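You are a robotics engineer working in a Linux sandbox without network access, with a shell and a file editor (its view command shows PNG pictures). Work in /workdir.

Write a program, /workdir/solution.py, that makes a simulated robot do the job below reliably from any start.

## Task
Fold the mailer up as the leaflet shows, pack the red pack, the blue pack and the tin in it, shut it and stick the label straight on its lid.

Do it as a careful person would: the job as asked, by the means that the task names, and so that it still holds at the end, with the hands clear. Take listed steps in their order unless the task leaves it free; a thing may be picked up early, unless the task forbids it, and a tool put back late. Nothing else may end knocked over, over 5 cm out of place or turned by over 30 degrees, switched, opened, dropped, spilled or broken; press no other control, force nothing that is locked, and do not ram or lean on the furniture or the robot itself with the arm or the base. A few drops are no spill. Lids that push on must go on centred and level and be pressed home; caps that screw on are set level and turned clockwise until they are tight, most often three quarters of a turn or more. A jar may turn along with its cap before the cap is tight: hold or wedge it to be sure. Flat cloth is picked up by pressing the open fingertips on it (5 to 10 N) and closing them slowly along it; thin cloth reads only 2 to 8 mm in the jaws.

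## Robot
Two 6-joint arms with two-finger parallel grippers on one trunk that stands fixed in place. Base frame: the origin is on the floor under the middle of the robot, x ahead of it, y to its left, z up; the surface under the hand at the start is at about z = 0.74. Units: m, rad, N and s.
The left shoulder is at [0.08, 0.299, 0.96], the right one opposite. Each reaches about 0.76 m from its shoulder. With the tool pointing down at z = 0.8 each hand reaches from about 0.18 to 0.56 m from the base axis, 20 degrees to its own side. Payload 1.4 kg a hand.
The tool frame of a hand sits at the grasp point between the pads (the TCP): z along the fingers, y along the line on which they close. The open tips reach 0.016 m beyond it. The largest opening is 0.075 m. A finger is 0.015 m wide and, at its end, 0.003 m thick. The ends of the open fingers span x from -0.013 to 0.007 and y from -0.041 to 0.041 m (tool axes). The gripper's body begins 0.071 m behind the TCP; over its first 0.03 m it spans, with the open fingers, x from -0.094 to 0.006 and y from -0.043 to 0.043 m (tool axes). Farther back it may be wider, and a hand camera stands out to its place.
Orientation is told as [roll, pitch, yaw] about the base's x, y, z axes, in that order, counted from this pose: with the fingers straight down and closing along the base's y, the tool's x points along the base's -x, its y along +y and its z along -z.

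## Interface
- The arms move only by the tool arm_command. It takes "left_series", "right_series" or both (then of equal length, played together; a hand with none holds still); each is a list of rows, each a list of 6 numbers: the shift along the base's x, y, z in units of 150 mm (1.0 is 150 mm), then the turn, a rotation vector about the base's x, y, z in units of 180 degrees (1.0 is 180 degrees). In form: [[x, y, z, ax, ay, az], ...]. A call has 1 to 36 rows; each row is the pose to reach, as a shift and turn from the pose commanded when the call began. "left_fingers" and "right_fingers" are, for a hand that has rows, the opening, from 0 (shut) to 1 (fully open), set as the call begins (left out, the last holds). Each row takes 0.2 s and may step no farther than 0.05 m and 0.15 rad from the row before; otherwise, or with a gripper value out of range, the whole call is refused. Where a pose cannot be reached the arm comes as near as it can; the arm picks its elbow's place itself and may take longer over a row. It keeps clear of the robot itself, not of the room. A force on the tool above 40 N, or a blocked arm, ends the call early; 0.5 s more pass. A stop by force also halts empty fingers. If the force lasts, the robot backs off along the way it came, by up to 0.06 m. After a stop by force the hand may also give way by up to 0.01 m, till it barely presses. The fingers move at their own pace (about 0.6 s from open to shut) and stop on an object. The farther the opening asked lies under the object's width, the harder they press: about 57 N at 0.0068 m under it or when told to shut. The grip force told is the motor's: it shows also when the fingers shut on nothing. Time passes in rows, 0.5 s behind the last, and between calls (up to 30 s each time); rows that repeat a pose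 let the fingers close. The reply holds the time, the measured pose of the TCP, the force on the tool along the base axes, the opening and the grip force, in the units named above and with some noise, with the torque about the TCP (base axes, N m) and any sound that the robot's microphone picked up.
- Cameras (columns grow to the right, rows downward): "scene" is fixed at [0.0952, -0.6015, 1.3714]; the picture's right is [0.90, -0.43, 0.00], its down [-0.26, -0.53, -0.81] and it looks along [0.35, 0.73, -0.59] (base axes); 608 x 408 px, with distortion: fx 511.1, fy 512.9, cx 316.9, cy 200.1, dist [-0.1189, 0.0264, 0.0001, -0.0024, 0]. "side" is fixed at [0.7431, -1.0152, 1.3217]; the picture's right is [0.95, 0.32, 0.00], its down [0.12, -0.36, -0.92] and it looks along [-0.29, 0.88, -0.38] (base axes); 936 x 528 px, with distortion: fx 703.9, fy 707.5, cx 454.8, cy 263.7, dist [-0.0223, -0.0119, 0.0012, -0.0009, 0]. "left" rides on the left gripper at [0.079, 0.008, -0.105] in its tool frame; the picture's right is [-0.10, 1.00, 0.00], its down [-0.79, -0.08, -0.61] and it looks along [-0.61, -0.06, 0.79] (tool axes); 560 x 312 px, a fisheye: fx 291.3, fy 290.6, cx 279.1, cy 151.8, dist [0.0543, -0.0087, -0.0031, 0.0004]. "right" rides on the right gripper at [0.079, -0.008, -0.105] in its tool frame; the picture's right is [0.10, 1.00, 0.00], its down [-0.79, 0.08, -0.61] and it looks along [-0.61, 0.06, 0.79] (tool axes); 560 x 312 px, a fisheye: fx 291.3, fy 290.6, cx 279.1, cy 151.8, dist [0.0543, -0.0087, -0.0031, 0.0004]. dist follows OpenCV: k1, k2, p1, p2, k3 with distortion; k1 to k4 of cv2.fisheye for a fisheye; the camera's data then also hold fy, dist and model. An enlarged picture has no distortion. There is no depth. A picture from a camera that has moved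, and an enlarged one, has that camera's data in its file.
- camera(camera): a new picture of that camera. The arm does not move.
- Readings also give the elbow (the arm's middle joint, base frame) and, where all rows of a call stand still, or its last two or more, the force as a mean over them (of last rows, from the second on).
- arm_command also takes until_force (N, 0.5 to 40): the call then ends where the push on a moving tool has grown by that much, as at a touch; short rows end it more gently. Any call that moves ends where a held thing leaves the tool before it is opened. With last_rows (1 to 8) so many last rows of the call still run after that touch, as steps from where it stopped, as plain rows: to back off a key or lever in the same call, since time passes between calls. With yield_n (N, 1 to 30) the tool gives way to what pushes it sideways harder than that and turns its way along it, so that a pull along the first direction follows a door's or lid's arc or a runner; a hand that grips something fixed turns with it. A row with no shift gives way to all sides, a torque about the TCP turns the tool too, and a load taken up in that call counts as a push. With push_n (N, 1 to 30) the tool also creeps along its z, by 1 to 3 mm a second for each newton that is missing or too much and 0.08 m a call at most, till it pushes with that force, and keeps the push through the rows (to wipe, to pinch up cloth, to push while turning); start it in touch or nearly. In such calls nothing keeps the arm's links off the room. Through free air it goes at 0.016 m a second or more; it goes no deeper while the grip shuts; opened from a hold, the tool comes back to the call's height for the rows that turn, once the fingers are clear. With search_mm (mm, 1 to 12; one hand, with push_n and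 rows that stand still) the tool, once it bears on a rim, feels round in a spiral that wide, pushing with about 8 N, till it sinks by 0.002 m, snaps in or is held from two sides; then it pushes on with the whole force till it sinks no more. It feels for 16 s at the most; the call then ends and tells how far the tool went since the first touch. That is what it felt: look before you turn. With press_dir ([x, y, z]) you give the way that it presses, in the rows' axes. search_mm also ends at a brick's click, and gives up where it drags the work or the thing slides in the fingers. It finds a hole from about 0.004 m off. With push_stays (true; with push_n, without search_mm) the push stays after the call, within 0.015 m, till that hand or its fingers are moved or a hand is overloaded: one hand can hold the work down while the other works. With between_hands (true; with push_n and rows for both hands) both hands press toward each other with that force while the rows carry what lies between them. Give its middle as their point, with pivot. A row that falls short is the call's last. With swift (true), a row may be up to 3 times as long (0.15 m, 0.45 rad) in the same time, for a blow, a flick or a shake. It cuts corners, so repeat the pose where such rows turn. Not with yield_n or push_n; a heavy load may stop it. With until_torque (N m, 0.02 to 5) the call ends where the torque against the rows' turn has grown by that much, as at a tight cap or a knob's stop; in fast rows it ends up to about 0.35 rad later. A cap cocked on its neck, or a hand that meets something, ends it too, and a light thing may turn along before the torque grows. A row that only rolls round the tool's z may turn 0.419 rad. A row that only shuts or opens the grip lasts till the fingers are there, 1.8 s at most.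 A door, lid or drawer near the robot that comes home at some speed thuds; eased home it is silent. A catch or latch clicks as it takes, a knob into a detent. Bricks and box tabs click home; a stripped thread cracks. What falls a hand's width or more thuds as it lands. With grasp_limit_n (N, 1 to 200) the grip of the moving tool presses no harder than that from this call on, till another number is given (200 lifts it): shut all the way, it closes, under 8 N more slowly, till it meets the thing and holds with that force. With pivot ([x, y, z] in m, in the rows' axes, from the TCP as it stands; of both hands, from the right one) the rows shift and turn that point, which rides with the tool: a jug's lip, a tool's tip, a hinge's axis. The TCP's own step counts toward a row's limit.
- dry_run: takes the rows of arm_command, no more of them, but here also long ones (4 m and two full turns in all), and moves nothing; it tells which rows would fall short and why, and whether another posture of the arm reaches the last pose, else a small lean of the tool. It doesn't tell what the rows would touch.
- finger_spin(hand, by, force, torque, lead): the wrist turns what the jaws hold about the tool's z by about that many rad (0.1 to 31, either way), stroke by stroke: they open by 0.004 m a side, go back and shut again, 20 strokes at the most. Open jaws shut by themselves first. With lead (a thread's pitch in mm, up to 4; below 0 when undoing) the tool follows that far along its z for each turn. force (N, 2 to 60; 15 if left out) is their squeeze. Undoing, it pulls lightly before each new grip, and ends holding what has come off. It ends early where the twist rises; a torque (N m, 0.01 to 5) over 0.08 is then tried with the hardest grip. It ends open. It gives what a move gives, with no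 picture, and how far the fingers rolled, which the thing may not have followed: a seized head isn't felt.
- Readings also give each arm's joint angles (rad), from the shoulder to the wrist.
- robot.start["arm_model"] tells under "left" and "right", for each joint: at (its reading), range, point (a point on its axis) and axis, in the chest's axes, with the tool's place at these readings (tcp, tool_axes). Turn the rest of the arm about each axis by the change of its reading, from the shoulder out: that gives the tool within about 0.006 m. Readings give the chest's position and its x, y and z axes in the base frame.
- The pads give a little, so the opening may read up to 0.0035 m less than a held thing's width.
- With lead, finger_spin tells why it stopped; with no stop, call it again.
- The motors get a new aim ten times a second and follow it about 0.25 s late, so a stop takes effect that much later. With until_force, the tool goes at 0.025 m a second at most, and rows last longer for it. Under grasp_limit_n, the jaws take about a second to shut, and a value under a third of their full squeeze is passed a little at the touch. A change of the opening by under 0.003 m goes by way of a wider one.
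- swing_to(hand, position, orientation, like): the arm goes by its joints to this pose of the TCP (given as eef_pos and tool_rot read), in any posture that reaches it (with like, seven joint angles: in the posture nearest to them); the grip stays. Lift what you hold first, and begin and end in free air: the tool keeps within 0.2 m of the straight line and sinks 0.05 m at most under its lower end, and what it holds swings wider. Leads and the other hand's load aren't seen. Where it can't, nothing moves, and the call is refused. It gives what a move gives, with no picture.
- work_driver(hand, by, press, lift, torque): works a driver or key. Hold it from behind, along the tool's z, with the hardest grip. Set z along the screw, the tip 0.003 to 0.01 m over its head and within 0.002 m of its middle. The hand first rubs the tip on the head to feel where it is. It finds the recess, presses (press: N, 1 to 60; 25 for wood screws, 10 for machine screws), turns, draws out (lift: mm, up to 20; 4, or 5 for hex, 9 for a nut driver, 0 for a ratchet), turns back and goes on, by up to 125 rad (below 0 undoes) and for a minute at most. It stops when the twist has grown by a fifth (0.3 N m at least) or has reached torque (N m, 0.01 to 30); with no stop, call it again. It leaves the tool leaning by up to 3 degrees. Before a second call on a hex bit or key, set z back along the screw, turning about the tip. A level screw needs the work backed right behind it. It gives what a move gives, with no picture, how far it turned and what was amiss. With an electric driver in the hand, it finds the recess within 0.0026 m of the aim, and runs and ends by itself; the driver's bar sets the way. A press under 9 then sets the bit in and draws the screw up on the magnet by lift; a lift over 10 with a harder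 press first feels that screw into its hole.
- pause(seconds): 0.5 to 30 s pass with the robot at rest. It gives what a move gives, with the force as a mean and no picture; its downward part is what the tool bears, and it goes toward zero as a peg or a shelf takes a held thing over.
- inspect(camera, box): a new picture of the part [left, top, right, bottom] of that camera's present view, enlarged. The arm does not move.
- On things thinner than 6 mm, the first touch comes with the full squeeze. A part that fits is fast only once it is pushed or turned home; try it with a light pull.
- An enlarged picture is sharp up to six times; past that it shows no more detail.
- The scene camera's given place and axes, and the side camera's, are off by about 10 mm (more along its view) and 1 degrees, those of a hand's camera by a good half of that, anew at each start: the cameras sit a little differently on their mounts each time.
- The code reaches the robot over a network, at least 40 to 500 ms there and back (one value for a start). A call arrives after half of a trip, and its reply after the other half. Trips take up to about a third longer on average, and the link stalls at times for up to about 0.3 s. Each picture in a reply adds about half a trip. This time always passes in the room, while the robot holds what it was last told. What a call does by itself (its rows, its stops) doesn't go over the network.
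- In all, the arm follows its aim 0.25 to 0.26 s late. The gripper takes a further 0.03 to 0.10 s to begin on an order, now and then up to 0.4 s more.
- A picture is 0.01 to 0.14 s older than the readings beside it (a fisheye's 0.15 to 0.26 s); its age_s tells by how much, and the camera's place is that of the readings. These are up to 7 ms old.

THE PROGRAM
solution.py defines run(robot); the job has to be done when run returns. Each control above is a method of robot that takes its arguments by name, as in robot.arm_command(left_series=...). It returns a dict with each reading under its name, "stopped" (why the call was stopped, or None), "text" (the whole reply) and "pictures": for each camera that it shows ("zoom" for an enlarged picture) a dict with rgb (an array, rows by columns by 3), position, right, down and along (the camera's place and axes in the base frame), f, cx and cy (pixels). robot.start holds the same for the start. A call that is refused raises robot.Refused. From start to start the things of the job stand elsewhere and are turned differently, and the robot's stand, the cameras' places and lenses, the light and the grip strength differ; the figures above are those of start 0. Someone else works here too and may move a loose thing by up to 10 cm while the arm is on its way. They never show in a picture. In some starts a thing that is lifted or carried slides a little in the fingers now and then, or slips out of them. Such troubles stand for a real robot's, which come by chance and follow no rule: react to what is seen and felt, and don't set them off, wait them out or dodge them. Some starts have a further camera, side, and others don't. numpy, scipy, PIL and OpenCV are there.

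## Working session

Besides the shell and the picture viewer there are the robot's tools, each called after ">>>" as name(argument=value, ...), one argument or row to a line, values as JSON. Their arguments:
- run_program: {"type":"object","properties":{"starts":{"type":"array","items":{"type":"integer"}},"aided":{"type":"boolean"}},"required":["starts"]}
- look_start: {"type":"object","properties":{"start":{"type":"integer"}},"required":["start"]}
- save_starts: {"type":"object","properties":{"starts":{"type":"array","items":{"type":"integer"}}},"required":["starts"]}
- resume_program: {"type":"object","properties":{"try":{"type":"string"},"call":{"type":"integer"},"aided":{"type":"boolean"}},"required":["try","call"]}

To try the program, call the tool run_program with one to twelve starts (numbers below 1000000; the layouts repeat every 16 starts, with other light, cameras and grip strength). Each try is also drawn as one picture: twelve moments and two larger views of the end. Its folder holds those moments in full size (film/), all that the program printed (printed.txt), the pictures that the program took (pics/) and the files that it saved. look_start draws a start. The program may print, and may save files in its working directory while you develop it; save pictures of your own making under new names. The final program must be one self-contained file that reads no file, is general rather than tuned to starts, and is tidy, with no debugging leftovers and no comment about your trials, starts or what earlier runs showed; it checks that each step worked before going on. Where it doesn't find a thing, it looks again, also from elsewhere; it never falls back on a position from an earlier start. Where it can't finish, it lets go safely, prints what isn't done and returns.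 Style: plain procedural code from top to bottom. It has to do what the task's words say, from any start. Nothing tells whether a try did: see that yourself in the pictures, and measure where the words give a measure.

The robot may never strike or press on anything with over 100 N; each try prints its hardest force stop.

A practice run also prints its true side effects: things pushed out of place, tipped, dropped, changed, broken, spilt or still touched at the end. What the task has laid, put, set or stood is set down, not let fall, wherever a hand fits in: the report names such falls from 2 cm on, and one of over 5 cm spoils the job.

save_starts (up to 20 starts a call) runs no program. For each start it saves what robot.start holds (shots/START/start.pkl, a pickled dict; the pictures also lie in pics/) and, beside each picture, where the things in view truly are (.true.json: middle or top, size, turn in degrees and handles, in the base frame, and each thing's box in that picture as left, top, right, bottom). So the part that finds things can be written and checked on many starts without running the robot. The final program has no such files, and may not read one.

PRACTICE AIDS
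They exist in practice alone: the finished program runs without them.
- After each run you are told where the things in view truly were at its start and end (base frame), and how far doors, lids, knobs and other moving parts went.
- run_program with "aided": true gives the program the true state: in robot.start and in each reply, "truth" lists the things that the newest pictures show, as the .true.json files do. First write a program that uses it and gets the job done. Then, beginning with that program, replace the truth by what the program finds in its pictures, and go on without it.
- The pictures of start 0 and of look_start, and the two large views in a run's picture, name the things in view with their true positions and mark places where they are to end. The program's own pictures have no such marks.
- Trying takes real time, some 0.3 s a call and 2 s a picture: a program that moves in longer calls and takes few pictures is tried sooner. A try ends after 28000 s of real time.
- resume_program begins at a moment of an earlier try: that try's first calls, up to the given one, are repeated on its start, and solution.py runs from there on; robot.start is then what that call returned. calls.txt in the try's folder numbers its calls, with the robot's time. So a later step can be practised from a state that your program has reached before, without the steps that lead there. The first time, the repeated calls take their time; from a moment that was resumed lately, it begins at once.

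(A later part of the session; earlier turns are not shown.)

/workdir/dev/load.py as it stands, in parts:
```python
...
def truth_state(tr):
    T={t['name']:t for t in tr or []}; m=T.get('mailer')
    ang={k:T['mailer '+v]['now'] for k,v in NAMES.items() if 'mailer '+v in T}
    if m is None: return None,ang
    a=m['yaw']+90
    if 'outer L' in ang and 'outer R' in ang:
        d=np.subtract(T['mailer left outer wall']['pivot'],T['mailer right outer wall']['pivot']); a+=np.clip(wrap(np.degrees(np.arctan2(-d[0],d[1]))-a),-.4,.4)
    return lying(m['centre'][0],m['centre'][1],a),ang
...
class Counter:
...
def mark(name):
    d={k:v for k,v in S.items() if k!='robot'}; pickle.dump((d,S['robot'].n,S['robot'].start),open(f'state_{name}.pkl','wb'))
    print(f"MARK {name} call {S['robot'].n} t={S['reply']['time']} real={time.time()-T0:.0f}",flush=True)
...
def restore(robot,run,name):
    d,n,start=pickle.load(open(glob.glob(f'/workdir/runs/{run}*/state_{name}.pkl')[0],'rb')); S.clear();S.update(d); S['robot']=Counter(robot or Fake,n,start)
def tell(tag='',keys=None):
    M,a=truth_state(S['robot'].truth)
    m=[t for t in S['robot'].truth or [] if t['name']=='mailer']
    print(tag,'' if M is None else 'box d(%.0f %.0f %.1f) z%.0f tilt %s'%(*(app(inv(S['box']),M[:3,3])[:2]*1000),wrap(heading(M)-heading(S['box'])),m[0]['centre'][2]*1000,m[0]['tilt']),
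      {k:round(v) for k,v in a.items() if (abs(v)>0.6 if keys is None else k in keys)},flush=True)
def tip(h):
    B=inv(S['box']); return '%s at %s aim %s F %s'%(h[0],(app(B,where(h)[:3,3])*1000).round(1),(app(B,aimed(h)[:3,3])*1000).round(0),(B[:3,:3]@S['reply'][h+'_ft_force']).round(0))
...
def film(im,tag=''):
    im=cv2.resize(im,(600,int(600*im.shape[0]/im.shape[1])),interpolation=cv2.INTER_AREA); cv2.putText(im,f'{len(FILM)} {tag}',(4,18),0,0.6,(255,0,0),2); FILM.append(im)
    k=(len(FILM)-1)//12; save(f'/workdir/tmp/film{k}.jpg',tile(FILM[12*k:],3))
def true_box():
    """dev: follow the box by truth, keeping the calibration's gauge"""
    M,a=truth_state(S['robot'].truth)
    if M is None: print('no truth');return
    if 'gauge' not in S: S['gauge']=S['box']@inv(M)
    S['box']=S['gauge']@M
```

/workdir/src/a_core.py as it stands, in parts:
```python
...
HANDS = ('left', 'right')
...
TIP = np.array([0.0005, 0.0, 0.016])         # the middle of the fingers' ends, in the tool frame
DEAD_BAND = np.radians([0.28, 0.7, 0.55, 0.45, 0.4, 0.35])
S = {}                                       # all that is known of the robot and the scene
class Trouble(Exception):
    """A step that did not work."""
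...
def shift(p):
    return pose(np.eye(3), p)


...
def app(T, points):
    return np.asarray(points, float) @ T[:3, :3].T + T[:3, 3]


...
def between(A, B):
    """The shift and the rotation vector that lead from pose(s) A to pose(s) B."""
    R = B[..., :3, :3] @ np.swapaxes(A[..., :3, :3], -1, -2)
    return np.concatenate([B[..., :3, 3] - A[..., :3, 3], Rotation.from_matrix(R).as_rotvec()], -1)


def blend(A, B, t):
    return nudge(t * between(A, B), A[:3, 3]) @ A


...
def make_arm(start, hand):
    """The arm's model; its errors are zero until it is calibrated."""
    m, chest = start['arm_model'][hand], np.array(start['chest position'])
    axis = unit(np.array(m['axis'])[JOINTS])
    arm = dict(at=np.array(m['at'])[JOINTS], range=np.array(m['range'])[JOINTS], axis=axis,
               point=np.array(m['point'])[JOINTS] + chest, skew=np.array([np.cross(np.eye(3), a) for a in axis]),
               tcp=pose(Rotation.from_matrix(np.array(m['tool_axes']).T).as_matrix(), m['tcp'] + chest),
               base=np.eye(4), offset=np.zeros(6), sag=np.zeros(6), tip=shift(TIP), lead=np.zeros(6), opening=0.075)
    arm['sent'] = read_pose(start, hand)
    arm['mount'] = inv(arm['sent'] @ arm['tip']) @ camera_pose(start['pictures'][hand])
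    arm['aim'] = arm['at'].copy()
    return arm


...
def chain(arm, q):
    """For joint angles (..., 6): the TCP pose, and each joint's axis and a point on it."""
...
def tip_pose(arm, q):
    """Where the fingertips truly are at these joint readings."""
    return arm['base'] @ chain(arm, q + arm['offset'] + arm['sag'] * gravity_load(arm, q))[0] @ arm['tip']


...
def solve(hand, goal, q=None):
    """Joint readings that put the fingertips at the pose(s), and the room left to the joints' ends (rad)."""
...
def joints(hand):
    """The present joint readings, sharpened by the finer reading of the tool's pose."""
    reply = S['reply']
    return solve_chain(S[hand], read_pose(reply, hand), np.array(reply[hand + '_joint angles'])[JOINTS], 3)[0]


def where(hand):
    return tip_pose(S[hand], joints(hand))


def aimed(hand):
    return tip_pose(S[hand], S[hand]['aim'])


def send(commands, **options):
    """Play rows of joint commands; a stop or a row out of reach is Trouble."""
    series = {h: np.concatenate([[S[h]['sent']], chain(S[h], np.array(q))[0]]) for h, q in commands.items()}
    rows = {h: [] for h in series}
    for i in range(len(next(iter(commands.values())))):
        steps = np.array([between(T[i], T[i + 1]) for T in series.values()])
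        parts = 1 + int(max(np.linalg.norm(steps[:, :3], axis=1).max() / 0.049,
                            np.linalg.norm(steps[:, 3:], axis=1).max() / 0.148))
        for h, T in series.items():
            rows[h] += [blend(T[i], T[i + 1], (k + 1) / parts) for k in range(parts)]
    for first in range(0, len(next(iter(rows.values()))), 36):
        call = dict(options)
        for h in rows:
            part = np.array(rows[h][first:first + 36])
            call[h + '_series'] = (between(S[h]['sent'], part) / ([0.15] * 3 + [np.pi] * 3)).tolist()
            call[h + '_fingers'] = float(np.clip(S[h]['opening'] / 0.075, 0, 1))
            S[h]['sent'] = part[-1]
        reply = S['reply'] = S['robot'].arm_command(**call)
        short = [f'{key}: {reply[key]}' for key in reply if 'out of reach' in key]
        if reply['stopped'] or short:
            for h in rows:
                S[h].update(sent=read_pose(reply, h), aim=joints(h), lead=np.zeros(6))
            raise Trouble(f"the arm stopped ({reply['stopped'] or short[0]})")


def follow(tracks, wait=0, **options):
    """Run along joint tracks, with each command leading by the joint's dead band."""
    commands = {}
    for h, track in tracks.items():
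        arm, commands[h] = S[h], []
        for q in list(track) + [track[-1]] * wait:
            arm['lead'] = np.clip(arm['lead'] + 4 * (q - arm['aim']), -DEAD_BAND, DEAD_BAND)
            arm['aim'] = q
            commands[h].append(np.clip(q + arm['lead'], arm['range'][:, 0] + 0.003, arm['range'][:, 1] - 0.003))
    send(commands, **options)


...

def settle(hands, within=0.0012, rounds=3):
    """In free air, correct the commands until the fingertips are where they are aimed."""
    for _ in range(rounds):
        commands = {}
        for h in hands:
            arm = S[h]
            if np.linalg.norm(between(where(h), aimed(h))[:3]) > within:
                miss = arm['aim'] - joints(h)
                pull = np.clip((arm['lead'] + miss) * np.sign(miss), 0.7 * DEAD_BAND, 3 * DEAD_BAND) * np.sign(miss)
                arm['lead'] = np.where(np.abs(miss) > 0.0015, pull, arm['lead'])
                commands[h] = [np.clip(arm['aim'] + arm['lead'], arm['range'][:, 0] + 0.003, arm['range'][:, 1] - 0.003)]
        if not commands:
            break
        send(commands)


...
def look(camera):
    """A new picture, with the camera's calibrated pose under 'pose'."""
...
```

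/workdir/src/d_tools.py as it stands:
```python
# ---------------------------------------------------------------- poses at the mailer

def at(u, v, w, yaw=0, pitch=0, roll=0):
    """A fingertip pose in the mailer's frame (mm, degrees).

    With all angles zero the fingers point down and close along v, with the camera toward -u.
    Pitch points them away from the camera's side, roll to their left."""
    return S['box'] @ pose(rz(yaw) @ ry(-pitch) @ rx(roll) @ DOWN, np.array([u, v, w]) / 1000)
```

```bash
cd /workdir; cat > tmp/s.py <<'E'
exec(open('/workdir/dev/load.py').read())
restore(None,'007_start12','cal')
D=pickle.load(open('tmp/stiff.pkl','rb'))
for h in('left','right'):
  d=np.array([x[2]-x[1] for x in D if x[0]==h]);t=np.array([x[3] for x in D if x[0]==h])
  A=np.c_[d,np.ones(len(d))];M=np.linalg.lstsq(A,-t,rcond=None)[0];print(M.T,np.std(A@M+t,0))
# fit K in force space
for h in HANDS:
  Js=[];ds=[];W=[]
  for x in D:
    if x[0]!=h: continue
    T,ax,pt=chain(S[h],x[1]);Jt=np.concatenate([np.cross(ax,T[:3,3]-pt),ax],-1);Js.append(np.linalg.inv(Jt));ds.append(x[2]-x[1]);W.append(Js[-1]@x[3])
  Js=np.array(Js);ds=np.array(ds);W=np.array(W)
  A=-Js*ds[:,None,:]
  K=np.linalg.lstsq(A[:,:3].reshape(-1,6),W[:,:3].ravel(),rcond=None)[0];print(K,np.std(A@K-W,0))
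  if h=='left':print(np.c_[W,A@K])
E
python3 tmp/s.py
```

```text
[[ 16.88  -1.07  -1.93  -2.74  -9.88   5.69   0.24]
 [ 49.61  48.2   52.1   -4.23  -3.66 -37.16   0.45]
 [ -1.06  15.93  41.47  15.92   8.16  16.89   0.52]
 [  3.88  -3.93  19.55  13.17   0.    -9.22   0.03]
 [ -2.93   4.61   1.7    2.76  10.2   -2.47  -0.04]
 [ -5.36  -0.64  -1.75  -0.15  -0.71   9.94   0.04]] [0.17 0.29 0.32 0.14 0.07 0.06]
[[  26.01    6.38   -1.88    2.52   -4.59    8.79    0.05]
 [  47.58   42.63   73.85    8.28  -37.4  -107.47    0.58]
 [  10.4    23.11   70.05   23.35  -22.53  -59.17    0.31]
 [   4.7     3.24   33.22   19.07   -8.84  -32.71   -0.09]
 [  -5.06   -0.02    3.42   -0.71    2.45   -9.71   -0.  ]
 [  -1.64    0.97   -2.38    0.34    4.52   16.44    0.  ]] [0.09 0.24 0.32 0.19 0.06 0.03]
[ 39.41  60.09  18.14  21.02 -25.53   0.51] [2.96 0.85 1.54 0.85 0.85 0.22]
[[ -0.2    1.7    7.     0.03  -0.07   0.01  -5.7    1.86   7.92  -0.33  -1.31   0.19]
 [ -1.3    1.7   10.     0.04  -0.06  -0.02  -6.61   2.18  10.44  -0.29  -1.42   0.21]
 [ -1.1    1.9   12.     0.    -0.07   0.01  -7.5    2.58  12.92  -0.27  -1.54   0.23]
 [ -0.9    4.5   12.2    0.03  -0.09   0.02  -3.86   3.71  12.62  -0.66  -0.05   0.26]
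 [  1.    -2.4    8.4    0.06  -0.02  -0.    -0.88  -0.89   6.79   1.64  -0.18  -0.12]
 [ -2.8    2.2   11.    -0.06  -0.04   0.01  -0.53   1.28  11.65   1.63   0.55  -0.2 ]
 [  2.     3.    11.3    0.02   0.03  -0.06   0.25   1.96   7.58  -0.37   0.55   0.07]
 [ -2.1    2.    10.5    0.04  -0.12   0.04  -4.79   1.33  11.2    0.24  -0.72   0.11]
 [ -0.8    1.     2.2   -0.    -0.05   0.02   0.9   -0.47   2.56   0.42   0.66  -0.08]
 [  0.5   -0.5   -1.2    0.02  -0.03   0.01   1.43  -0.65  -2.3    0.17   0.37  -0.06]
 [ -5.     2.3   15.7    0.07   0.04  -0.    -4.58   2.71  16.03   0.28   0.44  -0.17]
 [ -6.7    3.    20.1    0.07  -0.    -0.    -5.59   3.44  20.79   0.5    0.69  -0.22]
 [ -7.7    4.7   25.8    0.11   0.02  -0.04  -6.97   4.11  25.68   0.65   0.85  -0.27]
 [ -9.6    8.1   28.8    0.09   0.01  -0.05  -4.47   6.81  28.72  -0.05   2.35  -0.64]
 [ -3.8    1.1   17.7    0.05   0.06   0.02  -3.67   0.05  15.05   1.84   0.36   0.22]
 [-10.4    4.5   26.8    0.03   0.04  -0.06  -6.58   4.32  27.53   2.29   0.94  -0.08]
 [ -4.7    4.6   19.1    0.07   0.05  -0.01  -4.5    4.86  14.59  -0.97   0.35  -0.43]
 [ -7.7    5.3   24.4    0.07  -0.01   0.01  -9.03   4.05  24.16   0.17   0.15  -0.21]
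 [ -3.5    2.4   10.3    0.05  -0.02   0.03  -2.78   1.02   9.34   0.17   0.51  -0.19]
 [ -0.4    1.    -0.8   -0.03  -0.     0.05   1.42  -0.72  -2.35  -0.07   0.29  -0.09]]
[ 28.23  49.73  11.14  22.13 -13.98  18.83] [2.86 1.52 1.38 0.56 0.65 0.18]
```

```bash
cd /workdir; python3 - <<'E'
s=open('src/a_core.py').read()
s=s.replace("S = {}  ","STIFFNESS = np.array([48, 62, 62, 19, 11, 10])   # of the joints, in N m per rad\nS = {}  ")
s=s.replace("lead=np.zeros(6), opening=0.075)","lead=np.zeros(6),\n               push=np.zeros(3), opening=0.075)")
s=s.replace("aim=joints(h), lead=np.zeros(6))","aim=joints(h), lead=np.zeros(6), push=np.zeros(3))")
a=s.index("def follow(");b=s.index("def settle(")
s=s[:a]+'''def joint_load(arm, q, force):
    """The joint torques of a force at the fingertips."""
    T, axes, points = chain(arm, q)
    return np.cross(axes, app(T, TIP) - points) @ force


def follow(tracks, pushes=None, wait=0, **options):
    """Run along joint tracks. Each command leads by the joint's dead band and by what it gives under the push."""
    commands = {}
    for h, track in tracks.items():
        arm, commands[h] = S[h], []
        for i in list(range(len(track))) + [-1] * wait:
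            arm['lead'] = np.clip(arm['lead'] + 4 * (track[i] - arm['aim']), -DEAD_BAND, DEAD_BAND)
            arm['aim'], arm['push'] = track[i], pushes[h][i] if pushes else arm['push']
            q = arm['aim'] + arm['lead'] + joint_load(arm, arm['aim'], arm['push']) * (1 / STIFFNESS + arm['sag'])
            commands[h].append(np.clip(q, arm['range'][:, 0] + 0.003, arm['range'][:, 1] - 0.003))
    send(commands, **options)


def move(paths, speed=0.1, spin=0.6, **options):
    """Take the fingertips of one or both hands straight through lists of poses, or of (pose, force to push with)."""
    last = {h: (aimed(h), S[h]['push']) for h in paths}
    rows, pushes = {h: [] for h in paths}, {h: [] for h in paths}
    for i in range(max(map(len, paths.values()))):
        goal = {h: path[min(i, len(path) - 1)] for h, path in paths.items()}
        goal = {h: g if isinstance(g, tuple) else (g, np.zeros(3)) for h, g in goal.items()}
        steps = np.array([np.r_[between(last[h][0], goal[h][0]), goal[h][1] - last[h][1]] for h in paths])
        count = 1 + int(5 * (np.linalg.norm(steps.reshape(-1, 3, 3), axis=2) / [speed, spin, 20]).max())
        for h in paths:
            rows[h] += [blend(last[h][0], goal[h][0], (k + 1) / count) for k in range(count)]
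            pushes[h] += list(np.linspace(last[h][1], goal[h][1], count + 1)[1:])
        last = goal
    tracks = {}
    for h in paths:
        tracks[h], room = solve(h, rows[h], S[h]['aim'])
        if room.min() < -0.1:
            raise Trouble(f'the {h} hand cannot reach {rows[h][room.argmin()][:3, 3].round(3)}')
    follow(tracks, pushes, **options)


'''+s[b:]
s=s.replace('''def where(hand):
    return tip_pose(S[hand], joints(hand))
''','''def where(hand):
    arm, q = S[hand], joints(hand)
    felt = np.array(S['reply'][hand + '_ft_force']) * arm['push'].any()
    return tip_pose(arm, q + arm['sag'] * joint_load(arm, q, felt))
''')
open('src/a_core.py','w').write(s)
s=open('dev/load.py').read()
s=s.replace("S['robot']=Counter(robot or Fake,n,start)","S['robot']=Counter(robot or Fake,n,start)\n    for h in HANDS: S[h].setdefault('push',np.zeros(3))")
open('dev/load.py','w').write(s)
open('src/d_tools.py','a').write('''

def pushing(T, u=0, v=0, w=0):
    """A pose together with a force, given in the mailer's frame (N)."""
    return T, S['box'][:3, :3] @ np.array([u, v, w], float)
''')
E
cat > solution.py <<'E'
exec(open('/workdir/dev/load.py').read())
def run(robot):
    restore(robot,'007_start12','cal')
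    S['left']['opening']=S['right']['opening']=0
    look('scene');true_box()
    move({'right':[at(45,-40,60,70,25),at(45,-40,10,70,25)],'left':[at(78,160,80)]},speed=0.2);move({'right':[at(45,-40,0,70,25),pushing(at(45,-40,1.5,70,25),0,3,-18)]},speed=0.03);tell(tip('right'))
    K=['back','back ear L']
    P=lambda v,w,r=0,u=78: at(u,v,w,0,0,-r)@shift([0,.0025,0])
    def A(a,r,roll,Fr=0,Ft=0):
        c,s=np.cos(np.radians(a)),np.sin(np.radians(a))
        return pushing(P(92.5+r*c+1.5*s,r*s-1.5*c,roll),0,-Fr*c-Ft*s,-Fr*s+Ft*c)
    try:
        move({'left':[P(152,50),P(152,6)]},speed=0.2,spin=0.7);settle(['left'])
        move({'left':[P(152,-2)]},speed=0.03);look('left');tell(tip('left'),K)
        move({'left':[A(0,51,0,4,-.5),A(0,51,0,8,-5)]},speed=0.04);tell(tip('left'),K)
        for aa in(((5,51,0,8,1),(15,51,0,8,1.5)),((30,51,0,8,1),),((45,51,0,6,1),),((60,51,0,4,1),)):
            move({'left':[A(*a) for a in aa]},speed=0.04);tell(tip('left'),K)
        film(look('left')['rgb'])
        move({'left':[P(150,25,25)]});tell('rel',K)
        if truth_state(S['robot'].truth)[1]['back ear L']<15:return
        move({'left':[P(150,2,25)]});mark('ear')
        for top in (60,75,90,110,130,150):
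            move({'left':[A(5,42,25)]+[A(a,42,25) for a in np.linspace(20,top,6)]});tell(tip('left'),K)
            move({'left':[A(a,42,25) for a in np.linspace(top,5,6)]});tell('rel',K)
        for i in range(3): S['reply']=S['robot'].pause(seconds=5);tell('wait',K)
        film(look('left')['rgb'])
    except Trouble as e: print(e)
E
```

```text
(no output)
```

>>> resume_program(
  try="007_start12",
  call=52,
  aided=true,
)

```text
start 12: the program ran to its end; ended at 118 s after 16 calls; force stops 0; side effects: mailer is still touched; picture: runs/019_start12/film.png
truly, at the start (base frame, m): mailer middle [0.352, 0.043, 0.741], turned -74.0 degrees; red pack middle [0.355, 0.411, 0.751], turned -101.0 degrees; mailer inside top [0.356, 0.044, 0.743], turned -74.0 degrees; blue pack middle [0.44, 0.308, 0.751], turned 23.0 degrees; tin middle [0.558, 0.309, 0.75], turned 139.0 degrees; label middle [0.511, -0.24, 0.815], turned -55.0 degrees; mailer right front ear middle [0.304, -0.093, 0.741], turned to -0.0 degrees (shut 90.0, open 0.0); mailer front wall middle [0.27, 0.02, 0.741], turned to 0.0 degrees (shut 90.0, open 0.0); mailer right outer wall middle [0.387, -0.077, 0.741], turned to -0.0 degrees (shut 90.0, open 0.0); mailer right wall top middle [0.396, -0.108, 0.741], turned to 0.0 degrees (shut 90.0, open 0.0); mailer right inner wall middle [0.404, -0.139, 0.741], turned to 0.0 degrees (shut 90.0, open 0.0); mailer left inner wall middle [0.3, 0.225, 0.741], turned to 0.0 degrees (shut 90.0, open 0.0); mailer left wall top middle [0.309, 0.194, 0.741], turned to 0.0 degrees (shut 90.0, open 0.0); mailer left front ear middle [0.239, 0.133, 0.741], turned to -0.0 degrees (shut 90.0, open 0.0); mailer left outer wall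 middle [0.318, 0.163, 0.741], turned to -0.0 degrees (shut 90.0, open 0.0); mailer right back ear middle [0.465, -0.046, 0.741], turned to 0.0 degrees (shut 90.0, open 0.0)
truly, at the end (base frame, m): mailer middle [0.352, 0.043, 0.741], turned -74.0 degrees; red pack middle [0.355, 0.411, 0.751], turned -101.0 degrees; mailer inside top [0.356, 0.044, 0.743], turned -74.0 degrees; blue pack middle [0.44, 0.308, 0.751], turned 23.0 degrees; tin middle [0.558, 0.309, 0.75], turned 139.0 degrees; label middle [0.511, -0.24, 0.815], turned -55.0 degrees; mailer left back ear middle [0.401, 0.179, 0.744], turned to 5.2 degrees (shut 90.0, open 0.0); mailer back wall middle [0.434, 0.067, 0.741], turned to 0.0 degrees (shut 90.0, open 0.0); mailer right back ear middle [0.465, -0.046, 0.742], turned to 0.0 degrees (shut 90.0, open 0.0); mailer left wall top middle [0.309, 0.195, 0.742], turned to -0.0 degrees (shut 90.0, open 0.0); mailer right outer wall middle [0.387, -0.077, 0.742], turned to 0.0 degrees (shut 90.0, open 0.0); mailer left inner wall middle [0.3, 0.225, 0.742], turned to -0.0 degrees (shut 90.0, open 0.0); mailer left outer wall middle [0.318, 0.163, 0.742], turned to 0.0 degrees (shut 90.0, open 0.0); mailer left lid wing middle [0.487, 0.192, 0.742], turned to -0.0 degrees (shut 90.0, open 0.0); mailer right wall top middle [0.396, -0.108, 0.742], turned to -0.0 degrees (shut 90.0, open 0.0); mailer front wall middle [0.27, 0.02, 0.742], turned to -0.0 degrees (shut 90.0, open 0.0)
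truly, parts that move: mailer right front ear turns from 90 (shut) to 0 (open) degrees: -0 at the start, -0 to -0 on the way, -0 at the end; mailer front wall turns from 90 (shut) to 0 (open) degrees: 0 at the start, 0 to 0 on the way, -0 at the end; mailer right outer wall turns from 90 (shut) to 0 (open) degrees: -0 at the start, -0 to -0 on the way, 0 at the end; mailer right wall top turns from 90 (shut) to 0 (open) degrees: 0 at the start, 0 to 0 on the way, -0 at the end; mailer right inner wall turns from 90 (shut) to 0 (open) degrees: 0 at the start, 0 to 0 on the way, 0 at the end; mailer left inner wall turns from 90 (shut) to 0 (open) degrees: 0 at the start, 0 to 0 on the way, -0 at the end; mailer left wall top turns from 90 (shut) to 0 (open) degrees: 0 at the start, 0 to 0 on the way, -0 at the end; mailer left front ear turns from 90 (shut) to 0 (open) degrees: -0 at the start, -0 to -0 on the way, -0 at the end
r at [ 45.4 -39.5   6.8] aim [ 45. -40.   1.] F [-2. -6. 27.] box d(-2 3 0.7) z741 tilt 0 {}
l at [ 75.3 155.9  -0.7] aim [ 78. 154.  -2.] F [-1.  2.  4.] box d(-2 3 0.7) z741 tilt 0 {'back': 0, 'back ear L': 0}
l at [ 73.1 147.8   0.7] aim [ 78. 146.  -2.] F [ 2. 10.  7.] box d(-2 3 0.7) z741 tilt 0 {'back': 0, 'back ear L': 0}
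l at [ 73.  146.5  13.4] aim [ 78. 145.  12.] F [ 0. 10.  0.] box d(-2 3 0.7) z741 tilt 0 {'back': 0, 'back ear L': 14}
l at [ 72.4 142.7  22. ] aim [ 78. 140.  24.] F [0. 9. 2.] box d(-2 3 0.7) z741 tilt 0 {'back': 0, 'back ear L': 24}
l at [ 72.7 101.1  31.3] aim [ 78. 132.  35.] F [-1. -0. -1.] box d(-2 3 0.7) z741 tilt 0 {'back': 0, 'back ear L': 5}
l at [ 73.3 105.   38.8] aim [ 78. 122.  43.] F [-1.  1. -1.] box d(-2 3 0.7) z741 tilt 0 {'back': 0, 'back ear L': 5}
rel box d(-2 3 0.7) z741 tilt 0 {'back': 0, 'back ear L': 5}
```

```bash
cd /workdir; ./last 12
```

```text
/workdir/runs/019_start12/
r at [ 45.4 -39.5   6.8] aim [ 45. -40.   1.] F [-2. -6. 27.] box d(-2 3 0.7) z741 tilt 0 {}
l at [ 75.3 155.9  -0.7] aim [ 78. 154.  -2.] F [-1.  2.  4.] box d(-2 3 0.7) z741 tilt 0 {'back': 0, 'back ear L': 0}
l at [ 73.1 147.8   0.7] aim [ 78. 146.  -2.] F [ 2. 10.  7.] box d(-2 3 0.7) z741 tilt 0 {'back': 0, 'back ear L': 0}
l at [ 73.  146.5  13.4] aim [ 78. 145.  12.] F [ 0. 10.  0.] box d(-2 3 0.7) z741 tilt 0 {'back': 0, 'back ear L': 14}
l at [ 72.4 142.7  22. ] aim [ 78. 140.  24.] F [0. 9. 2.] box d(-2 3 0.7) z741 tilt 0 {'back': 0, 'back ear L': 24}
l at [ 72.7 101.1  31.3] aim [ 78. 132.  35.] F [-1. -0. -1.] box d(-2 3 0.7) z741 tilt 0 {'back': 0, 'back ear L': 5}
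l at [ 73.3 105.   38.8] aim [ 78. 122.  43.] F [-1.  1. -1.] box d(-2 3 0.7) z741 tilt 0 {'back': 0, 'back ear L': 5}
rel box d(-2 3 0.7) z741 tilt 0 {'back': 0, 'back ear L': 5}
```

```bash
cd /workdir; python3 - <<'E'
s=open('src/a_core.py').read()
s=s.replace("(1 / STIFFNESS + arm['sag'])","(1 / STIFFNESS)").replace("q + arm['sag'] * joint_load(arm, q, felt)","q + 0.4 * arm['sag'] * joint_load(arm, q, felt)").replace(" * (1 / STIFFNESS)"," / STIFFNESS")
open('src/a_core.py','w').write(s)
s=open('solution.py').read()
a=s.index("        for aa in(((5");b=s.index("        for i in range(3)")
s=s[:a]+'''        move({'left':[A(*a) for a in((5,51,3,9,1),(15,51,12,9,1.5),(32,51,30,9,1.5))]},speed=0.04);tell(tip('left'),K)
        move({'left':[A(25,62,30),P(152,4,30),P(150,0,30)]});tell('rel'+tip('left'),K);mark('ear')
        for top in (45,60,75,90,110,130,150):
            move({'left':[A(2,42,30)]+[A(a,42,30,0,1.5) for a in np.linspace(10,top,6)]});tell(tip('left'),K)
            move({'left':[A(a,42,30) for a in np.linspace(top,2,6)]});tell('rel',K)
'''+s[b:]
open('solution.py','w').write(s)
E
```

```text
(no output)
```

>>> resume_program(
  try="007_start12",
  call=52,
  aided=true,
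)

```text
start 12: the program ran to its end; ended at 163 s after 28 calls; force stops 0; side effects: mailer is still touched; mailer left back ear is still touched; picture: runs/020_start12/film.png
truly, at the start (base frame, m): mailer middle [0.352, 0.043, 0.741], turned -74.0 degrees; red pack middle [0.355, 0.411, 0.751], turned -101.0 degrees; mailer inside top [0.356, 0.044, 0.743], turned -74.0 degrees; blue pack middle [0.44, 0.308, 0.751], turned 23.0 degrees; tin middle [0.558, 0.309, 0.75], turned 139.0 degrees; label middle [0.511, -0.24, 0.815], turned -55.0 degrees; mailer right front ear middle [0.304, -0.093, 0.741], turned to -0.0 degrees (shut 90.0, open 0.0); mailer front wall middle [0.27, 0.02, 0.741], turned to 0.0 degrees (shut 90.0, open 0.0); mailer right outer wall middle [0.387, -0.077, 0.741], turned to -0.0 degrees (shut 90.0, open 0.0); mailer right wall top middle [0.396, -0.108, 0.741], turned to 0.0 degrees (shut 90.0, open 0.0); mailer right inner wall middle [0.404, -0.139, 0.741], turned to 0.0 degrees (shut 90.0, open 0.0); mailer left inner wall middle [0.3, 0.225, 0.741], turned to 0.0 degrees (shut 90.0, open 0.0); mailer left wall top middle [0.309, 0.194, 0.741], turned to 0.0 degrees (shut 90.0, open 0.0); mailer left front ear middle [0.239, 0.133, 0.741], turned to -0.0 degrees (shut 90.0, open 0.0); mailer left outer wall middle [0.318, 0.163, 0.741], turned to -0.0 degrees (shut 90.0, open 0.0); mailer right back ear middle [0.465, -0.046, 0.741], turned to 0.0 degrees (shut 90.0, open 0.0)
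truly, at the end (base frame, m): mailer middle [0.352, 0.044, 0.741], turned -74.0 degrees; red pack middle [0.355, 0.411, 0.751], turned -101.0 degrees; mailer inside top [0.356, 0.045, 0.743], turned -74.0 degrees; blue pack middle [0.44, 0.308, 0.751], turned 23.0 degrees; tin middle [0.558, 0.309, 0.75], turned 139.0 degrees; label middle [0.511, -0.24, 0.815], turned -55.0 degrees; mailer left back ear middle [0.401, 0.18, 0.741], turned to -0.0 degrees (shut 90.0, open 0.0); mailer back wall middle [0.434, 0.067, 0.741], turned to 0.0 degrees (shut 90.0, open 0.0); mailer left wall top middle [0.309, 0.195, 0.742], turned to -0.0 degrees (shut 90.0, open 0.0); mailer left outer wall middle [0.318, 0.164, 0.742], turned to 0.0 degrees (shut 90.0, open 0.0); mailer right back ear middle [0.465, -0.046, 0.742], turned to 0.1 degrees (shut 90.0, open 0.0); mailer right outer wall middle [0.387, -0.076, 0.742], turned to 0.1 degrees (shut 90.0, open 0.0); mailer left inner wall middle [0.3, 0.226, 0.742], turned to -0.0 degrees (shut 90.0, open 0.0); mailer left lid wing middle [0.487, 0.193, 0.742], turned to -0.0 degrees (shut 90.0, open 0.0); mailer right wall top middle [0.396, -0.107, 0.742], turned to -0.0 degrees (shut 90.0, open 0.0); mailer front wall middle [0.27, 0.02, 0.742], turned to -0.0 degrees (shut 90.0, open 0.0)
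truly, parts that move: mailer right front ear turns from 90 (shut) to 0 (open) degrees: -0 at the start, -0 to -0 on the way, -0 at the end; mailer front wall turns from 90 (shut) to 0 (open) degrees: 0 at the start, 0 to 0 on the way, -0 at the end; mailer right outer wall turns from 90 (shut) to 0 (open) degrees: -0 at the start, -0 to 0.1 on the way, 0.1 at the end; mailer right wall top turns from 90 (shut) to 0 (open) degrees: 0 at the start, 0 to 0 on the way, -0 at the end; mailer right inner wall turns from 90 (shut) to 0 (open) degrees: 0 at the start, 0 to 0 on the way, 0 at the end; mailer left inner wall turns from 90 (shut) to 0 (open) degrees: 0 at the start, 0 to 0 on the way, -0 at the end; mailer left wall top turns from 90 (shut) to 0 (open) degrees: 0 at the start, 0 to 0 on the way, -0 at the end; mailer left front ear turns from 90 (shut) to 0 (open) degrees: -0 at the start, -0 to -0 on the way, -0 at the end
r at [ 42.2 -40.3   3.2] aim [ 45. -40.   1.] F [-2. -6. 25.] box d(-2 3 0.7) z741 tilt 0 {}
l at [ 77.5 154.6  -0.9] aim [ 78. 154.  -2.] F [0. 0. 3.] box d(-2 3 0.7) z741 tilt 0 {'back': 0, 'back ear L': 0}
l at [ 74.9 145.2   0.1] aim [ 78. 146.  -2.] F [0. 9. 5.] box d(-2 3 0.7) z741 tilt 0 {'back': 0, 'back ear L': 0}
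l at [ 68.8 112.   30.5] aim [ 78. 139.  24.] F [ 2.  0. -1.] box d(-2 3 0.7) z741 tilt 0 {'back': 0, 'back ear L': 0}
rell at [ 73.3 150.8   0.6] aim [ 78. 152.  -1.] F [-1.  1.  4.] box d(-2 3 0.7) z741 tilt 0 {'back': 0, 'back ear L': 0}
MARK ear call 62 t=111.5 real=41
l at [ 80.8 119.5  30.4] aim [ 78. 125.  27.] F [ 0. -0. -1.] box d(-2 3 0.7) z741 tilt 0 {'back': 0, 'back ear L': 1}
rel box d(-2 3 0.7) z741 tilt 0 {'back': 0, 'back ear L': 0}
l at [ 77.3 108.4  39.7] aim [ 78. 117.  34.] F [-0.  0.  0.] box d(-2 3 0.7) z741 tilt 0 {'back': 0, 'back ear L': 0}
rel box d(-2 3 0.7) z741 tilt 0 {'back': 0, 'back ear L': 0}
l at [ 76.3 100.9  43.5] aim [ 78. 107.  39.] F [-0.  1. -1.] box d(-2 3 0.6) z741 tilt 0 {'back': 0, 'back ear L': 0}
rel box d(-2 3 0.6) z741 tilt 0 {'back': 0, 'back ear L': 0}
l at [75.9 89.3 44.8] aim [78. 96. 41.] F [-2.  1.  1.] box d(-2 3 0.6) z741 tilt 0 {'back': 0, 'back ear L': 0}
rel box d(-1 4 0.6) z741 tilt 0 {'back': 0, 'back ear L': 0}
l at [76.5 75.1 42.3] aim [78. 82. 39.] F [-2.  1.  1.] box d(-1 4 0.6) z741 tilt 0 {'back': 0, 'back ear L': 0}
rel box d(-1 4 0.7) z741 tilt 0 {'back': 0, 'back ear L': 0}
l at [77.  64.1 30.5] aim [78. 69. 32.] F [-2.  1.  1.] box d(-1 4 0.7) z741 tilt 0 {'back': 0, 'back ear L': 0}
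rel box d(-1 4 0.7) z741 tilt 0 {'back': 0, 'back ear L': 0}
l at [74.4 59.3 18.2] aim [78. 59. 21.] F [-2.  1.  1.] box d(-1 4 0.7) z741 tilt 0 {'back': 0, 'back ear L': 0}
rel box d(-1 4 0.7) z741 tilt 0 {'back': 0, 'back ear L': 0}
wait box d(-1 4 0.7) z741 tilt 0 {'back': 0, 'back ear L': 0}
wait box d(-1 4 0.7) z741 tilt 0 {'back': 0, 'back ear L': 0}
wait box d(-1 4 0.7) z741 tilt 0 {'back': 0, 'back ear L': 0}
```

```bash
cd /workdir; ./last 10
```

```text
/workdir/runs/020_start12/
r at [ 42.2 -40.3   3.2] aim [ 45. -40.   1.] F [-2. -6. 25.] box d(-2 3 0.7) z741 tilt 0 {}
l at [ 77.5 154.6  -0.9] aim [ 78. 154.  -2.] F [0. 0. 3.] box d(-2 3 0.7) z741 tilt 0 {'back': 0, 'back ear L': 0}
l at [ 74.9 145.2   0.1] aim [ 78. 146.  -2.] F [0. 9. 5.] box d(-2 3 0.7) z741 tilt 0 {'back': 0, 'back ear L': 0}
l at [ 68.8 112.   30.5] aim [ 78. 139.  24.] F [ 2.  0. -1.] box d(-2 3 0.7) z741 tilt 0 {'back': 0, 'back ear L': 0}
rell at [ 73.3 150.8   0.6] aim [ 78. 152.  -1.] F [-1.  1.  4.] box d(-2 3 0.7) z741 tilt 0 {'back': 0, 'back ear L': 0}
MARK ear call 62 t=111.5 real=41
l at [ 80.8 119.5  30.4] aim [ 78. 125.  27.] F [ 0. -0. -1.] box d(-2 3 0.7) z741 tilt 0 {'back': 0, 'back ear L': 1}
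rel box d(-2 3 0.7) z741 tilt 0 {'back': 0, 'back ear L': 0}
l at [ 77.3 108.4  39.7] aim [ 78. 117.  34.] F [-0.  0.  0.] box d(-2 3 0.7) z741 tilt 0 {'back': 0, 'back ear L': 0}
rel box d(-2 3 0.7) z741 tilt 0 {'back': 0, 'back ear L': 0}
```

```bash
cd /workdir; python3 - <<'E'
s=open('solution.py').read()
s=s.replace("((5,51,3,9,1),(15,51,12,9,1.5),(32,51,30,9,1.5))","((5,51,-4,9,1),(15,51,-12,9,1.5),(38,51,-22,9,1.5))")
s=s.replace("[A(25,62,30),P(152,4,30),P(150,0,30)]","[A(33,60,-20),P(152,6,30),P(150,1,30)]").replace(";mark('ear')\n",";mark('ear')\n        if truth_state(S['robot'].truth)[1]['back ear L']<4:return\n")
s=s.replace("0,3,-18","0,3,-14")
open('solution.py','w').write(s)
E
```

```text
(no output)
```

>>> resume_program(
  try="007_start12",
  call=52,
  aided=true,
)

```text
start 12: the program ran to its end; ended at 167 s after 30 calls; force stops 0; side effects: mailer is still touched; picture: runs/021_start12/film.png
truly, at the start (base frame, m): mailer middle [0.352, 0.043, 0.741], turned -74.0 degrees; red pack middle [0.355, 0.411, 0.751], turned -101.0 degrees; mailer inside top [0.356, 0.044, 0.743], turned -74.0 degrees; blue pack middle [0.44, 0.308, 0.751], turned 23.0 degrees; tin middle [0.558, 0.309, 0.75], turned 139.0 degrees; label middle [0.511, -0.24, 0.815], turned -55.0 degrees; mailer right front ear middle [0.304, -0.093, 0.741], turned to -0.0 degrees (shut 90.0, open 0.0); mailer front wall middle [0.27, 0.02, 0.741], turned to 0.0 degrees (shut 90.0, open 0.0); mailer right outer wall middle [0.387, -0.077, 0.741], turned to -0.0 degrees (shut 90.0, open 0.0); mailer right wall top middle [0.396, -0.108, 0.741], turned to 0.0 degrees (shut 90.0, open 0.0); mailer right inner wall middle [0.404, -0.139, 0.741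], turned to 0.0 degrees (shut 90.0, open 0.0); mailer left inner wall middle [0.3, 0.225, 0.741], turned to 0.0 degrees (shut 90.0, open 0.0); mailer left wall top middle [0.309, 0.194, 0.741], turned to 0.0 degrees (shut 90.0, open 0.0); mailer left front ear middle [0.239, 0.133, 0.741], turned to -0.0 degrees (shut 90.0, open 0.0); mailer left outer wall middle [0.318, 0.163, 0.741], turned to -0.0 degrees (shut 90.0, open 0.0); mailer right back ear middle [0.465, -0.046, 0.741], turned to 0.0 degrees (shut 90.0, open 0.0)
truly, at the end (base frame, m): mailer middle [0.352, 0.044, 0.741], turned -74.0 degrees; red pack middle [0.355, 0.411, 0.751], turned -101.0 degrees; mailer inside top [0.356, 0.045, 0.743], turned -74.0 degrees; blue pack middle [0.44, 0.308, 0.751], turned 23.0 degrees; tin middle [0.558, 0.309, 0.75], turned 139.0 degrees; label middle [0.511, -0.24, 0.815], turned -55.0 degrees; mailer left back ear middle [0.406, 0.161, 0.766], turned to 79.7 degrees (shut 90.0, open 0.0); mailer back wall middle [0.434, 0.068, 0.741], turned to 0.0 degrees (shut 90.0, open 0.0); mailer left wall top middle [0.309, 0.196, 0.742], turned to -0.0 degrees (shut 90.0, open 0.0); mailer left outer wall middle [0.317, 0.164, 0.742], turned to 0.0 degrees (shut 90.0, open 0.0); mailer right back ear middle [0.465, -0.045, 0.742], turned to 0.0 degrees (shut 90.0, open 0.0); mailer right outer wall middle [0.387, -0.076, 0.742], turned to 0.0 degrees (shut 90.0, open 0.0); mailer left inner wall middle [0.3, 0.226, 0.742], turned to -0.0 degrees (shut 90.0, open 0.0); mailer left lid wing middle [0.486, 0.193, 0.742], turned to -0.0 degrees (shut 90.0, open 0.0); mailer right wall top middle [0.396, -0.107, 0.742], turned to -0.0 degrees (shut 90.0, open 0.0);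 mailer front wall middle [0.27, 0.021, 0.742], turned to -0.0 degrees (shut 90.0, open 0.0)
truly, parts that move: mailer right front ear turns from 90 (shut) to 0 (open) degrees: -0 at the start, -0 to -0 on the way, -0 at the end; mailer front wall turns from 90 (shut) to 0 (open) degrees: 0 at the start, 0 to 0 on the way, -0 at the end; mailer right outer wall turns from 90 (shut) to 0 (open) degrees: -0 at the start, -0 to -0 on the way, 0 at the end; mailer right wall top turns from 90 (shut) to 0 (open) degrees: 0 at the start, 0 to 0 on the way, -0 at the end; mailer right inner wall turns from 90 (shut) to 0 (open) degrees: 0 at the start, 0 to 0 on the way, 0 at the end; mailer left inner wall turns from 90 (shut) to 0 (open) degrees: 0 at the start, 0 to 0 on the way, -0 at the end; mailer left wall top turns from 90 (shut) to 0 (open) degrees: 0 at the start, 0 to 0 on the way, -0 at the end; mailer left front ear turns from 90 (shut) to 0 (open) degrees: -0 at the start, -0 to -0 on the way, -0 at the end
r at [ 42.5 -41.1   3.8] aim [ 45. -40.   1.] F [-1. -6. 21.] box d(-2 3 0.7) z741 tilt 0 {}
l at [ 78.2 154.9  -0.6] aim [ 78. 154.  -2.] F [0. 1. 4.] box d(-2 3 0.7) z741 tilt 0 {'back': 0, 'back ear L': 0}
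l at [ 75.8 145.5   0.8] aim [ 78. 146.  -2.] F [ 0. 10.  7.] box d(-2 3 0.7) z741 tilt 0 {'back': 0, 'back ear L': 0}
l at [ 73.3 113.3  29.9] aim [ 78. 136.  31.] F [-2.  2.  1.] box d(-2 3 0.7) z741 tilt 0 {'back': 0, 'back ear L': 14}
rell at [ 77.6 151.4   0.6] aim [ 78. 152.  -0.] F [0. 2. 3.] box d(-2 3 0.7) z741 tilt 0 {'back': 0, 'back ear L': 14}
MARK ear call 64 t=114.8 real=49
l at [ 78.5 124.1  30. ] aim [ 78. 125.  27.] F [0. 3. 1.] box d(-2 3 0.7) z741 tilt 0 {'back': 0, 'back ear L': 50}
rel box d(-2 3 0.7) z741 tilt 0 {'back': 0, 'back ear L': 17}
l at [ 77.8 114.4  35.7] aim [ 78. 117.  34.] F [ 1.  1. -2.] box d(-2 3 0.6) z741 tilt 0 {'back': 0, 'back ear L': 63}
rel box d(-2 3 0.6) z741 tilt 0 {'back': 0, 'back ear L': 30}
l at [ 77.  104.   40.7] aim [ 78. 107.  39.] F [-0.  0. -2.] box d(-1 4 0.6) z741 tilt 0 {'back': 0, 'back ear L': 77}
rel box d(-1 4 0.7) z741 tilt 0 {'back': 0, 'back ear L': 38}
l at [77.2 91.7 45. ] aim [78. 96. 41.] F [-3.  2.  0.] box d(-1 4 0.7) z741 tilt 0 {'back': 0, 'back ear L': 95}
rel box d(-1 4 0.7) z741 tilt 0 {'back': 0, 'back ear L': 47}
l at [79.4 77.2 39.3] aim [78. 82. 39.] F [-1.  2.  1.] box d(-1 4 0.7) z741 tilt 0 {'back': 0, 'back ear L': 115}
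rel box d(-1 4 0.7) z741 tilt 0 {'back': 0, 'back ear L': 58}
l at [77.8 67.3 33.5] aim [78. 69. 32.] F [-2.  2.  0.] box d(-1 4 0.7) z741 tilt 0 {'back': 0, 'back ear L': 130}
rel box d(-1 4 0.7) z741 tilt 0 {'back': 0, 'back ear L': 67}
l at [76.9 57.2 20.2] aim [78. 59. 21.] F [-3.  1.  2.] box d(-1 4 0.7) z741 tilt 0 {'back': 0, 'back ear L': 154}
rel box d(-1 4 0.7) z741 tilt 0 {'back': 0, 'back ear L': 80}
wait box d(-1 4 0.7) z741 tilt 0 {'back': 0, 'back ear L': 80}
wait box d(-1 4 0.7) z741 tilt 0 {'back': 0, 'back ear L': 80}
wait box d(-1 4 0.7) z741 tilt 0 {'back': 0, 'back ear L': 80}
```

```bash
cd /workdir; ./last 8
```

```text
/workdir/runs/021_start12/
r at [ 42.5 -41.1   3.8] aim [ 45. -40.   1.] F [-1. -6. 21.] box d(-2 3 0.7) z741 tilt 0 {}
l at [ 78.2 154.9  -0.6] aim [ 78. 154.  -2.] F [0. 1. 4.] box d(-2 3 0.7) z741 tilt 0 {'back': 0, 'back ear L': 0}
l at [ 75.8 145.5   0.8] aim [ 78. 146.  -2.] F [ 0. 10.  7.] box d(-2 3 0.7) z741 tilt 0 {'back': 0, 'back ear L': 0}
l at [ 73.3 113.3  29.9] aim [ 78. 136.  31.] F [-2.  2.  1.] box d(-2 3 0.7) z741 tilt 0 {'back': 0, 'back ear L': 14}
rell at [ 77.6 151.4   0.6] aim [ 78. 152.  -0.] F [0. 2. 3.] box d(-2 3 0.7) z741 tilt 0 {'back': 0, 'back ear L': 14}
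MARK ear call 64 t=114.8 real=49
l at [ 78.5 124.1  30. ] aim [ 78. 125.  27.] F [0. 3. 1.] box d(-2 3 0.7) z741 tilt 0 {'back': 0, 'back ear L': 50}
rel box d(-2 3 0.7) z741 tilt 0 {'back': 0, 'back ear L': 17}
```

```bash
cd /workdir; cat > solution.py <<'E'
exec(open('/workdir/dev/load.py').read())
def run(robot):
    restore(robot,'021_start12','ear');look('left')
    P=lambda v,w,r=0,u=78: at(u,v,w,0,0,-r)@shift([0,.0025,0])
    def A(a,r,roll,Fr=0,Ft=0):
        c,s=np.cos(np.radians(a)),np.sin(np.radians(a))
        return pushing(P(92.5+r*c+1.5*s,r*s-1.5*c,roll),0,-Fr*c-Ft*s,-Fr*s+Ft*c)
    ang=lambda:truth_state(S['robot'].truth)[1]['back ear L']
    move({'left':[A(2,42,30)]})
    for top,hold in ((90,0),(90,0),(90,0),(90,5),(90,25),(90,0),(140,0),(140,15),(165,0),(176,0),(184,0),(184,10)):
        move({'left':[A(a,42,30,0,1) for a in np.linspace(20,top,7)]});a=ang();f=tip('left')
        if hold:S['reply']=S['robot'].pause(seconds=hold)
        b=ang()
        move({'left':[A(a,42,30) for a in np.linspace(top,20,7)]});print(top,hold,a,b,'->',ang(),f)
    mark('set')
    for low in (70,50,30,10):
        move({'left':[A(40,65,0),A(90,65,0),A(135,65,0),A(135,42,0)]+[A(a,42,0) for a in np.linspace(135,low,7)]},speed=.15);a=ang()
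        move({'left':[A(a,42,0) for a in np.linspace(low,135,7)]+[A(135,65,0),A(90,65,0)]},speed=.15);print('back',a,'->',ang())
E
```

```text
(no output)
```

>>> resume_program(
  try="021_start12",
  call=64,
  aided=true,
)

```text
start 12: the program ran to its end; ended at 258 s after 38 calls; force stops 0; side effects: mailer is still touched; picture: runs/022_start12/film.png
truly, at the start (base frame, m): mailer middle [0.352, 0.043, 0.741], turned -74.0 degrees; red pack middle [0.355, 0.411, 0.751], turned -101.0 degrees; mailer inside top [0.356, 0.044, 0.743], turned -74.0 degrees; blue pack middle [0.44, 0.308, 0.751], turned 23.0 degrees; tin middle [0.558, 0.309, 0.75], turned 139.0 degrees; label middle [0.511, -0.24, 0.815], turned -55.0 degrees; mailer right front ear middle [0.304, -0.093, 0.741], turned to -0.0 degrees (shut 90.0, open 0.0); mailer front wall middle [0.27, 0.02, 0.741], turned to 0.0 degrees (shut 90.0, open 0.0); mailer right outer wall middle [0.387, -0.077, 0.741], turned to -0.0 degrees (shut 90.0, open 0.0); mailer right wall top middle [0.396, -0.108, 0.741], turned to 0.0 degrees (shut 90.0, open 0.0); mailer right inner wall middle [0.404, -0.139, 0.741], turned to 0.0 degrees (shut 90.0, open 0.0); mailer left inner wall middle [0.3, 0.225, 0.741], turned to 0.0 degrees (shut 90.0, open 0.0); mailer left wall top middle [0.309, 0.194, 0.741], turned to 0.0 degrees (shut 90.0, open 0.0); mailer left front ear middle [0.239, 0.133, 0.741], turned to -0.0 degrees (shut 90.0, open 0.0); mailer left outer wall middle [0.318, 0.163, 0.741], turned to -0.0 degrees (shut 90.0, open 0.0); mailer right back ear middle [0.465, -0.046, 0.741], turned to 0.0 degrees (shut 90.0, open 0.0)
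truly, at the end (base frame, m): mailer middle [0.352, 0.046, 0.741], turned -74.0 degrees; red pack middle [0.355, 0.411, 0.751], turned -101.0 degrees; mailer inside top [0.356, 0.047, 0.743], turned -74.0 degrees; blue pack middle [0.44, 0.308, 0.751], turned 23.0 degrees; tin middle [0.558, 0.309, 0.75], turned 139.0 degrees; label middle [0.511, -0.24, 0.815], turned -55.0 degrees; mailer left back ear middle [0.402, 0.178, 0.755], turned to 33.7 degrees (shut 90.0, open 0.0); mailer back wall middle [0.434, 0.069, 0.741], turned to 0.0 degrees (shut 90.0, open 0.0); mailer right back ear middle [0.465, -0.044, 0.742], turned to 0.1 degrees (shut 90.0, open 0.0); mailer right outer wall middle [0.387, -0.075, 0.742], turned to 0.1 degrees (shut 90.0, open 0.0); mailer left outer wall middle [0.318, 0.166, 0.742], turned to 0.1 degrees (shut 90.0, open 0.0); mailer right wall top middle [0.395, -0.106, 0.742], turned to -0.0 degrees (shut 90.0, open 0.0); mailer left lid wing middle [0.487, 0.194, 0.742], turned to 0.0 degrees (shut 90.0, open 0.0); mailer left wall top middle [0.309, 0.197, 0.742], turned to -0.0 degrees (shut 90.0, open 0.0); mailer front wall middle [0.27, 0.022, 0.742], turned to -0.0 degrees (shut 90.0, open 0.0); mailer lid middle [0.515, 0.092, 0.742], turned to 0.0 degrees (shut 90.0, open 0.0)
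truly, parts that move: mailer right front ear turns from 90 (shut) to 0 (open) degrees: -0 at the start, -0 to -0 on the way, -0 at the end; mailer front wall turns from 90 (shut) to 0 (open) degrees: 0 at the start, 0 to 0 on the way, -0 at the end; mailer right outer wall turns from 90 (shut) to 0 (open) degrees: -0 at the start, -0 to 0.1 on the way, 0.1 at the end; mailer right wall top turns from 90 (shut) to 0 (open) degrees: 0 at the start, 0 to 0 on the way, -0 at the end; mailer right inner wall turns from 90 (shut) to 0 (open) degrees: 0 at the start, 0 to 0 on the way, 0 at the end; mailer left inner wall turns from 90 (shut) to 0 (open) degrees: 0 at the start, 0 to 0 on the way, -0 at the end; mailer left wall top turns from 90 (shut) to 0 (open) degrees: 0 at the start, 0 to 0 on the way, -0 at the end; mailer left front ear turns from 90 (shut) to 0 (open) degrees: -0 at the start, -0 to -0 on the way, -0 at the end
90 0 90.8 90.8 -> 45.2 l at [78.2 94.3 42.9] aim [78. 96. 41.] F [-3.  2.  1.]
90 0 89.4 89.4 -> 47.4 l at [77.1 95.4 39.7] aim [78. 96. 41.] F [-3.  2. -0.]
90 0 89.4 89.4 -> 48.6 l at [77.8 95.7 41.3] aim [78. 96. 41.] F [-3.  2.  0.]
90 5 90.0 90.7 -> 51.9 l at [77.1 95.  40.5] aim [78. 96. 41.] F [-2.  2.  1.]
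90 25 88.6 91.0 -> 52.6 l at [75.4 96.5 39.6] aim [78. 96. 41.] F [-1.  1. -1.]
90 0 90.9 90.9 -> 52.6 l at [77.1 95.  42.1] aim [78. 96. 41.] F [-1.  1.  0.]
140 0 142.2 142.2 -> 73.6 l at [78.7 62.8 26.2] aim [78. 63. 27.] F [-1.  1.  1.]
140 15 141.7 142.7 -> 85.1 l at [77.9 63.  26.9] aim [78. 63. 27.] F [-2.  2.  0.]
165 0 166.9 166.9 -> 91.2 l at [76.6 54.6 11.8] aim [78. 54. 11.] F [0. 1. 0.]
176 0 172.0 172.0 -> 96.0 l at [79.7 54.4  8.2] aim [78. 53.  3.] F [-3.  4.  6.]
184 0 172.0 172.0 -> 99.0 l at [77.6 55.6  8. ] aim [78. 53. -3.] F [-4.  7. 12.]
184 10 172.0 172.0 -> 103.7 l at [78.9 55.6  8. ] aim [78. 53. -3.] F [-3.  5.  8.]
MARK set call 94 t=230.9 real=287
back 63.3 -> 83.7
back 44.8 -> 75.9
back 22.8 -> 51.5
back 3.1 -> 33.7
```

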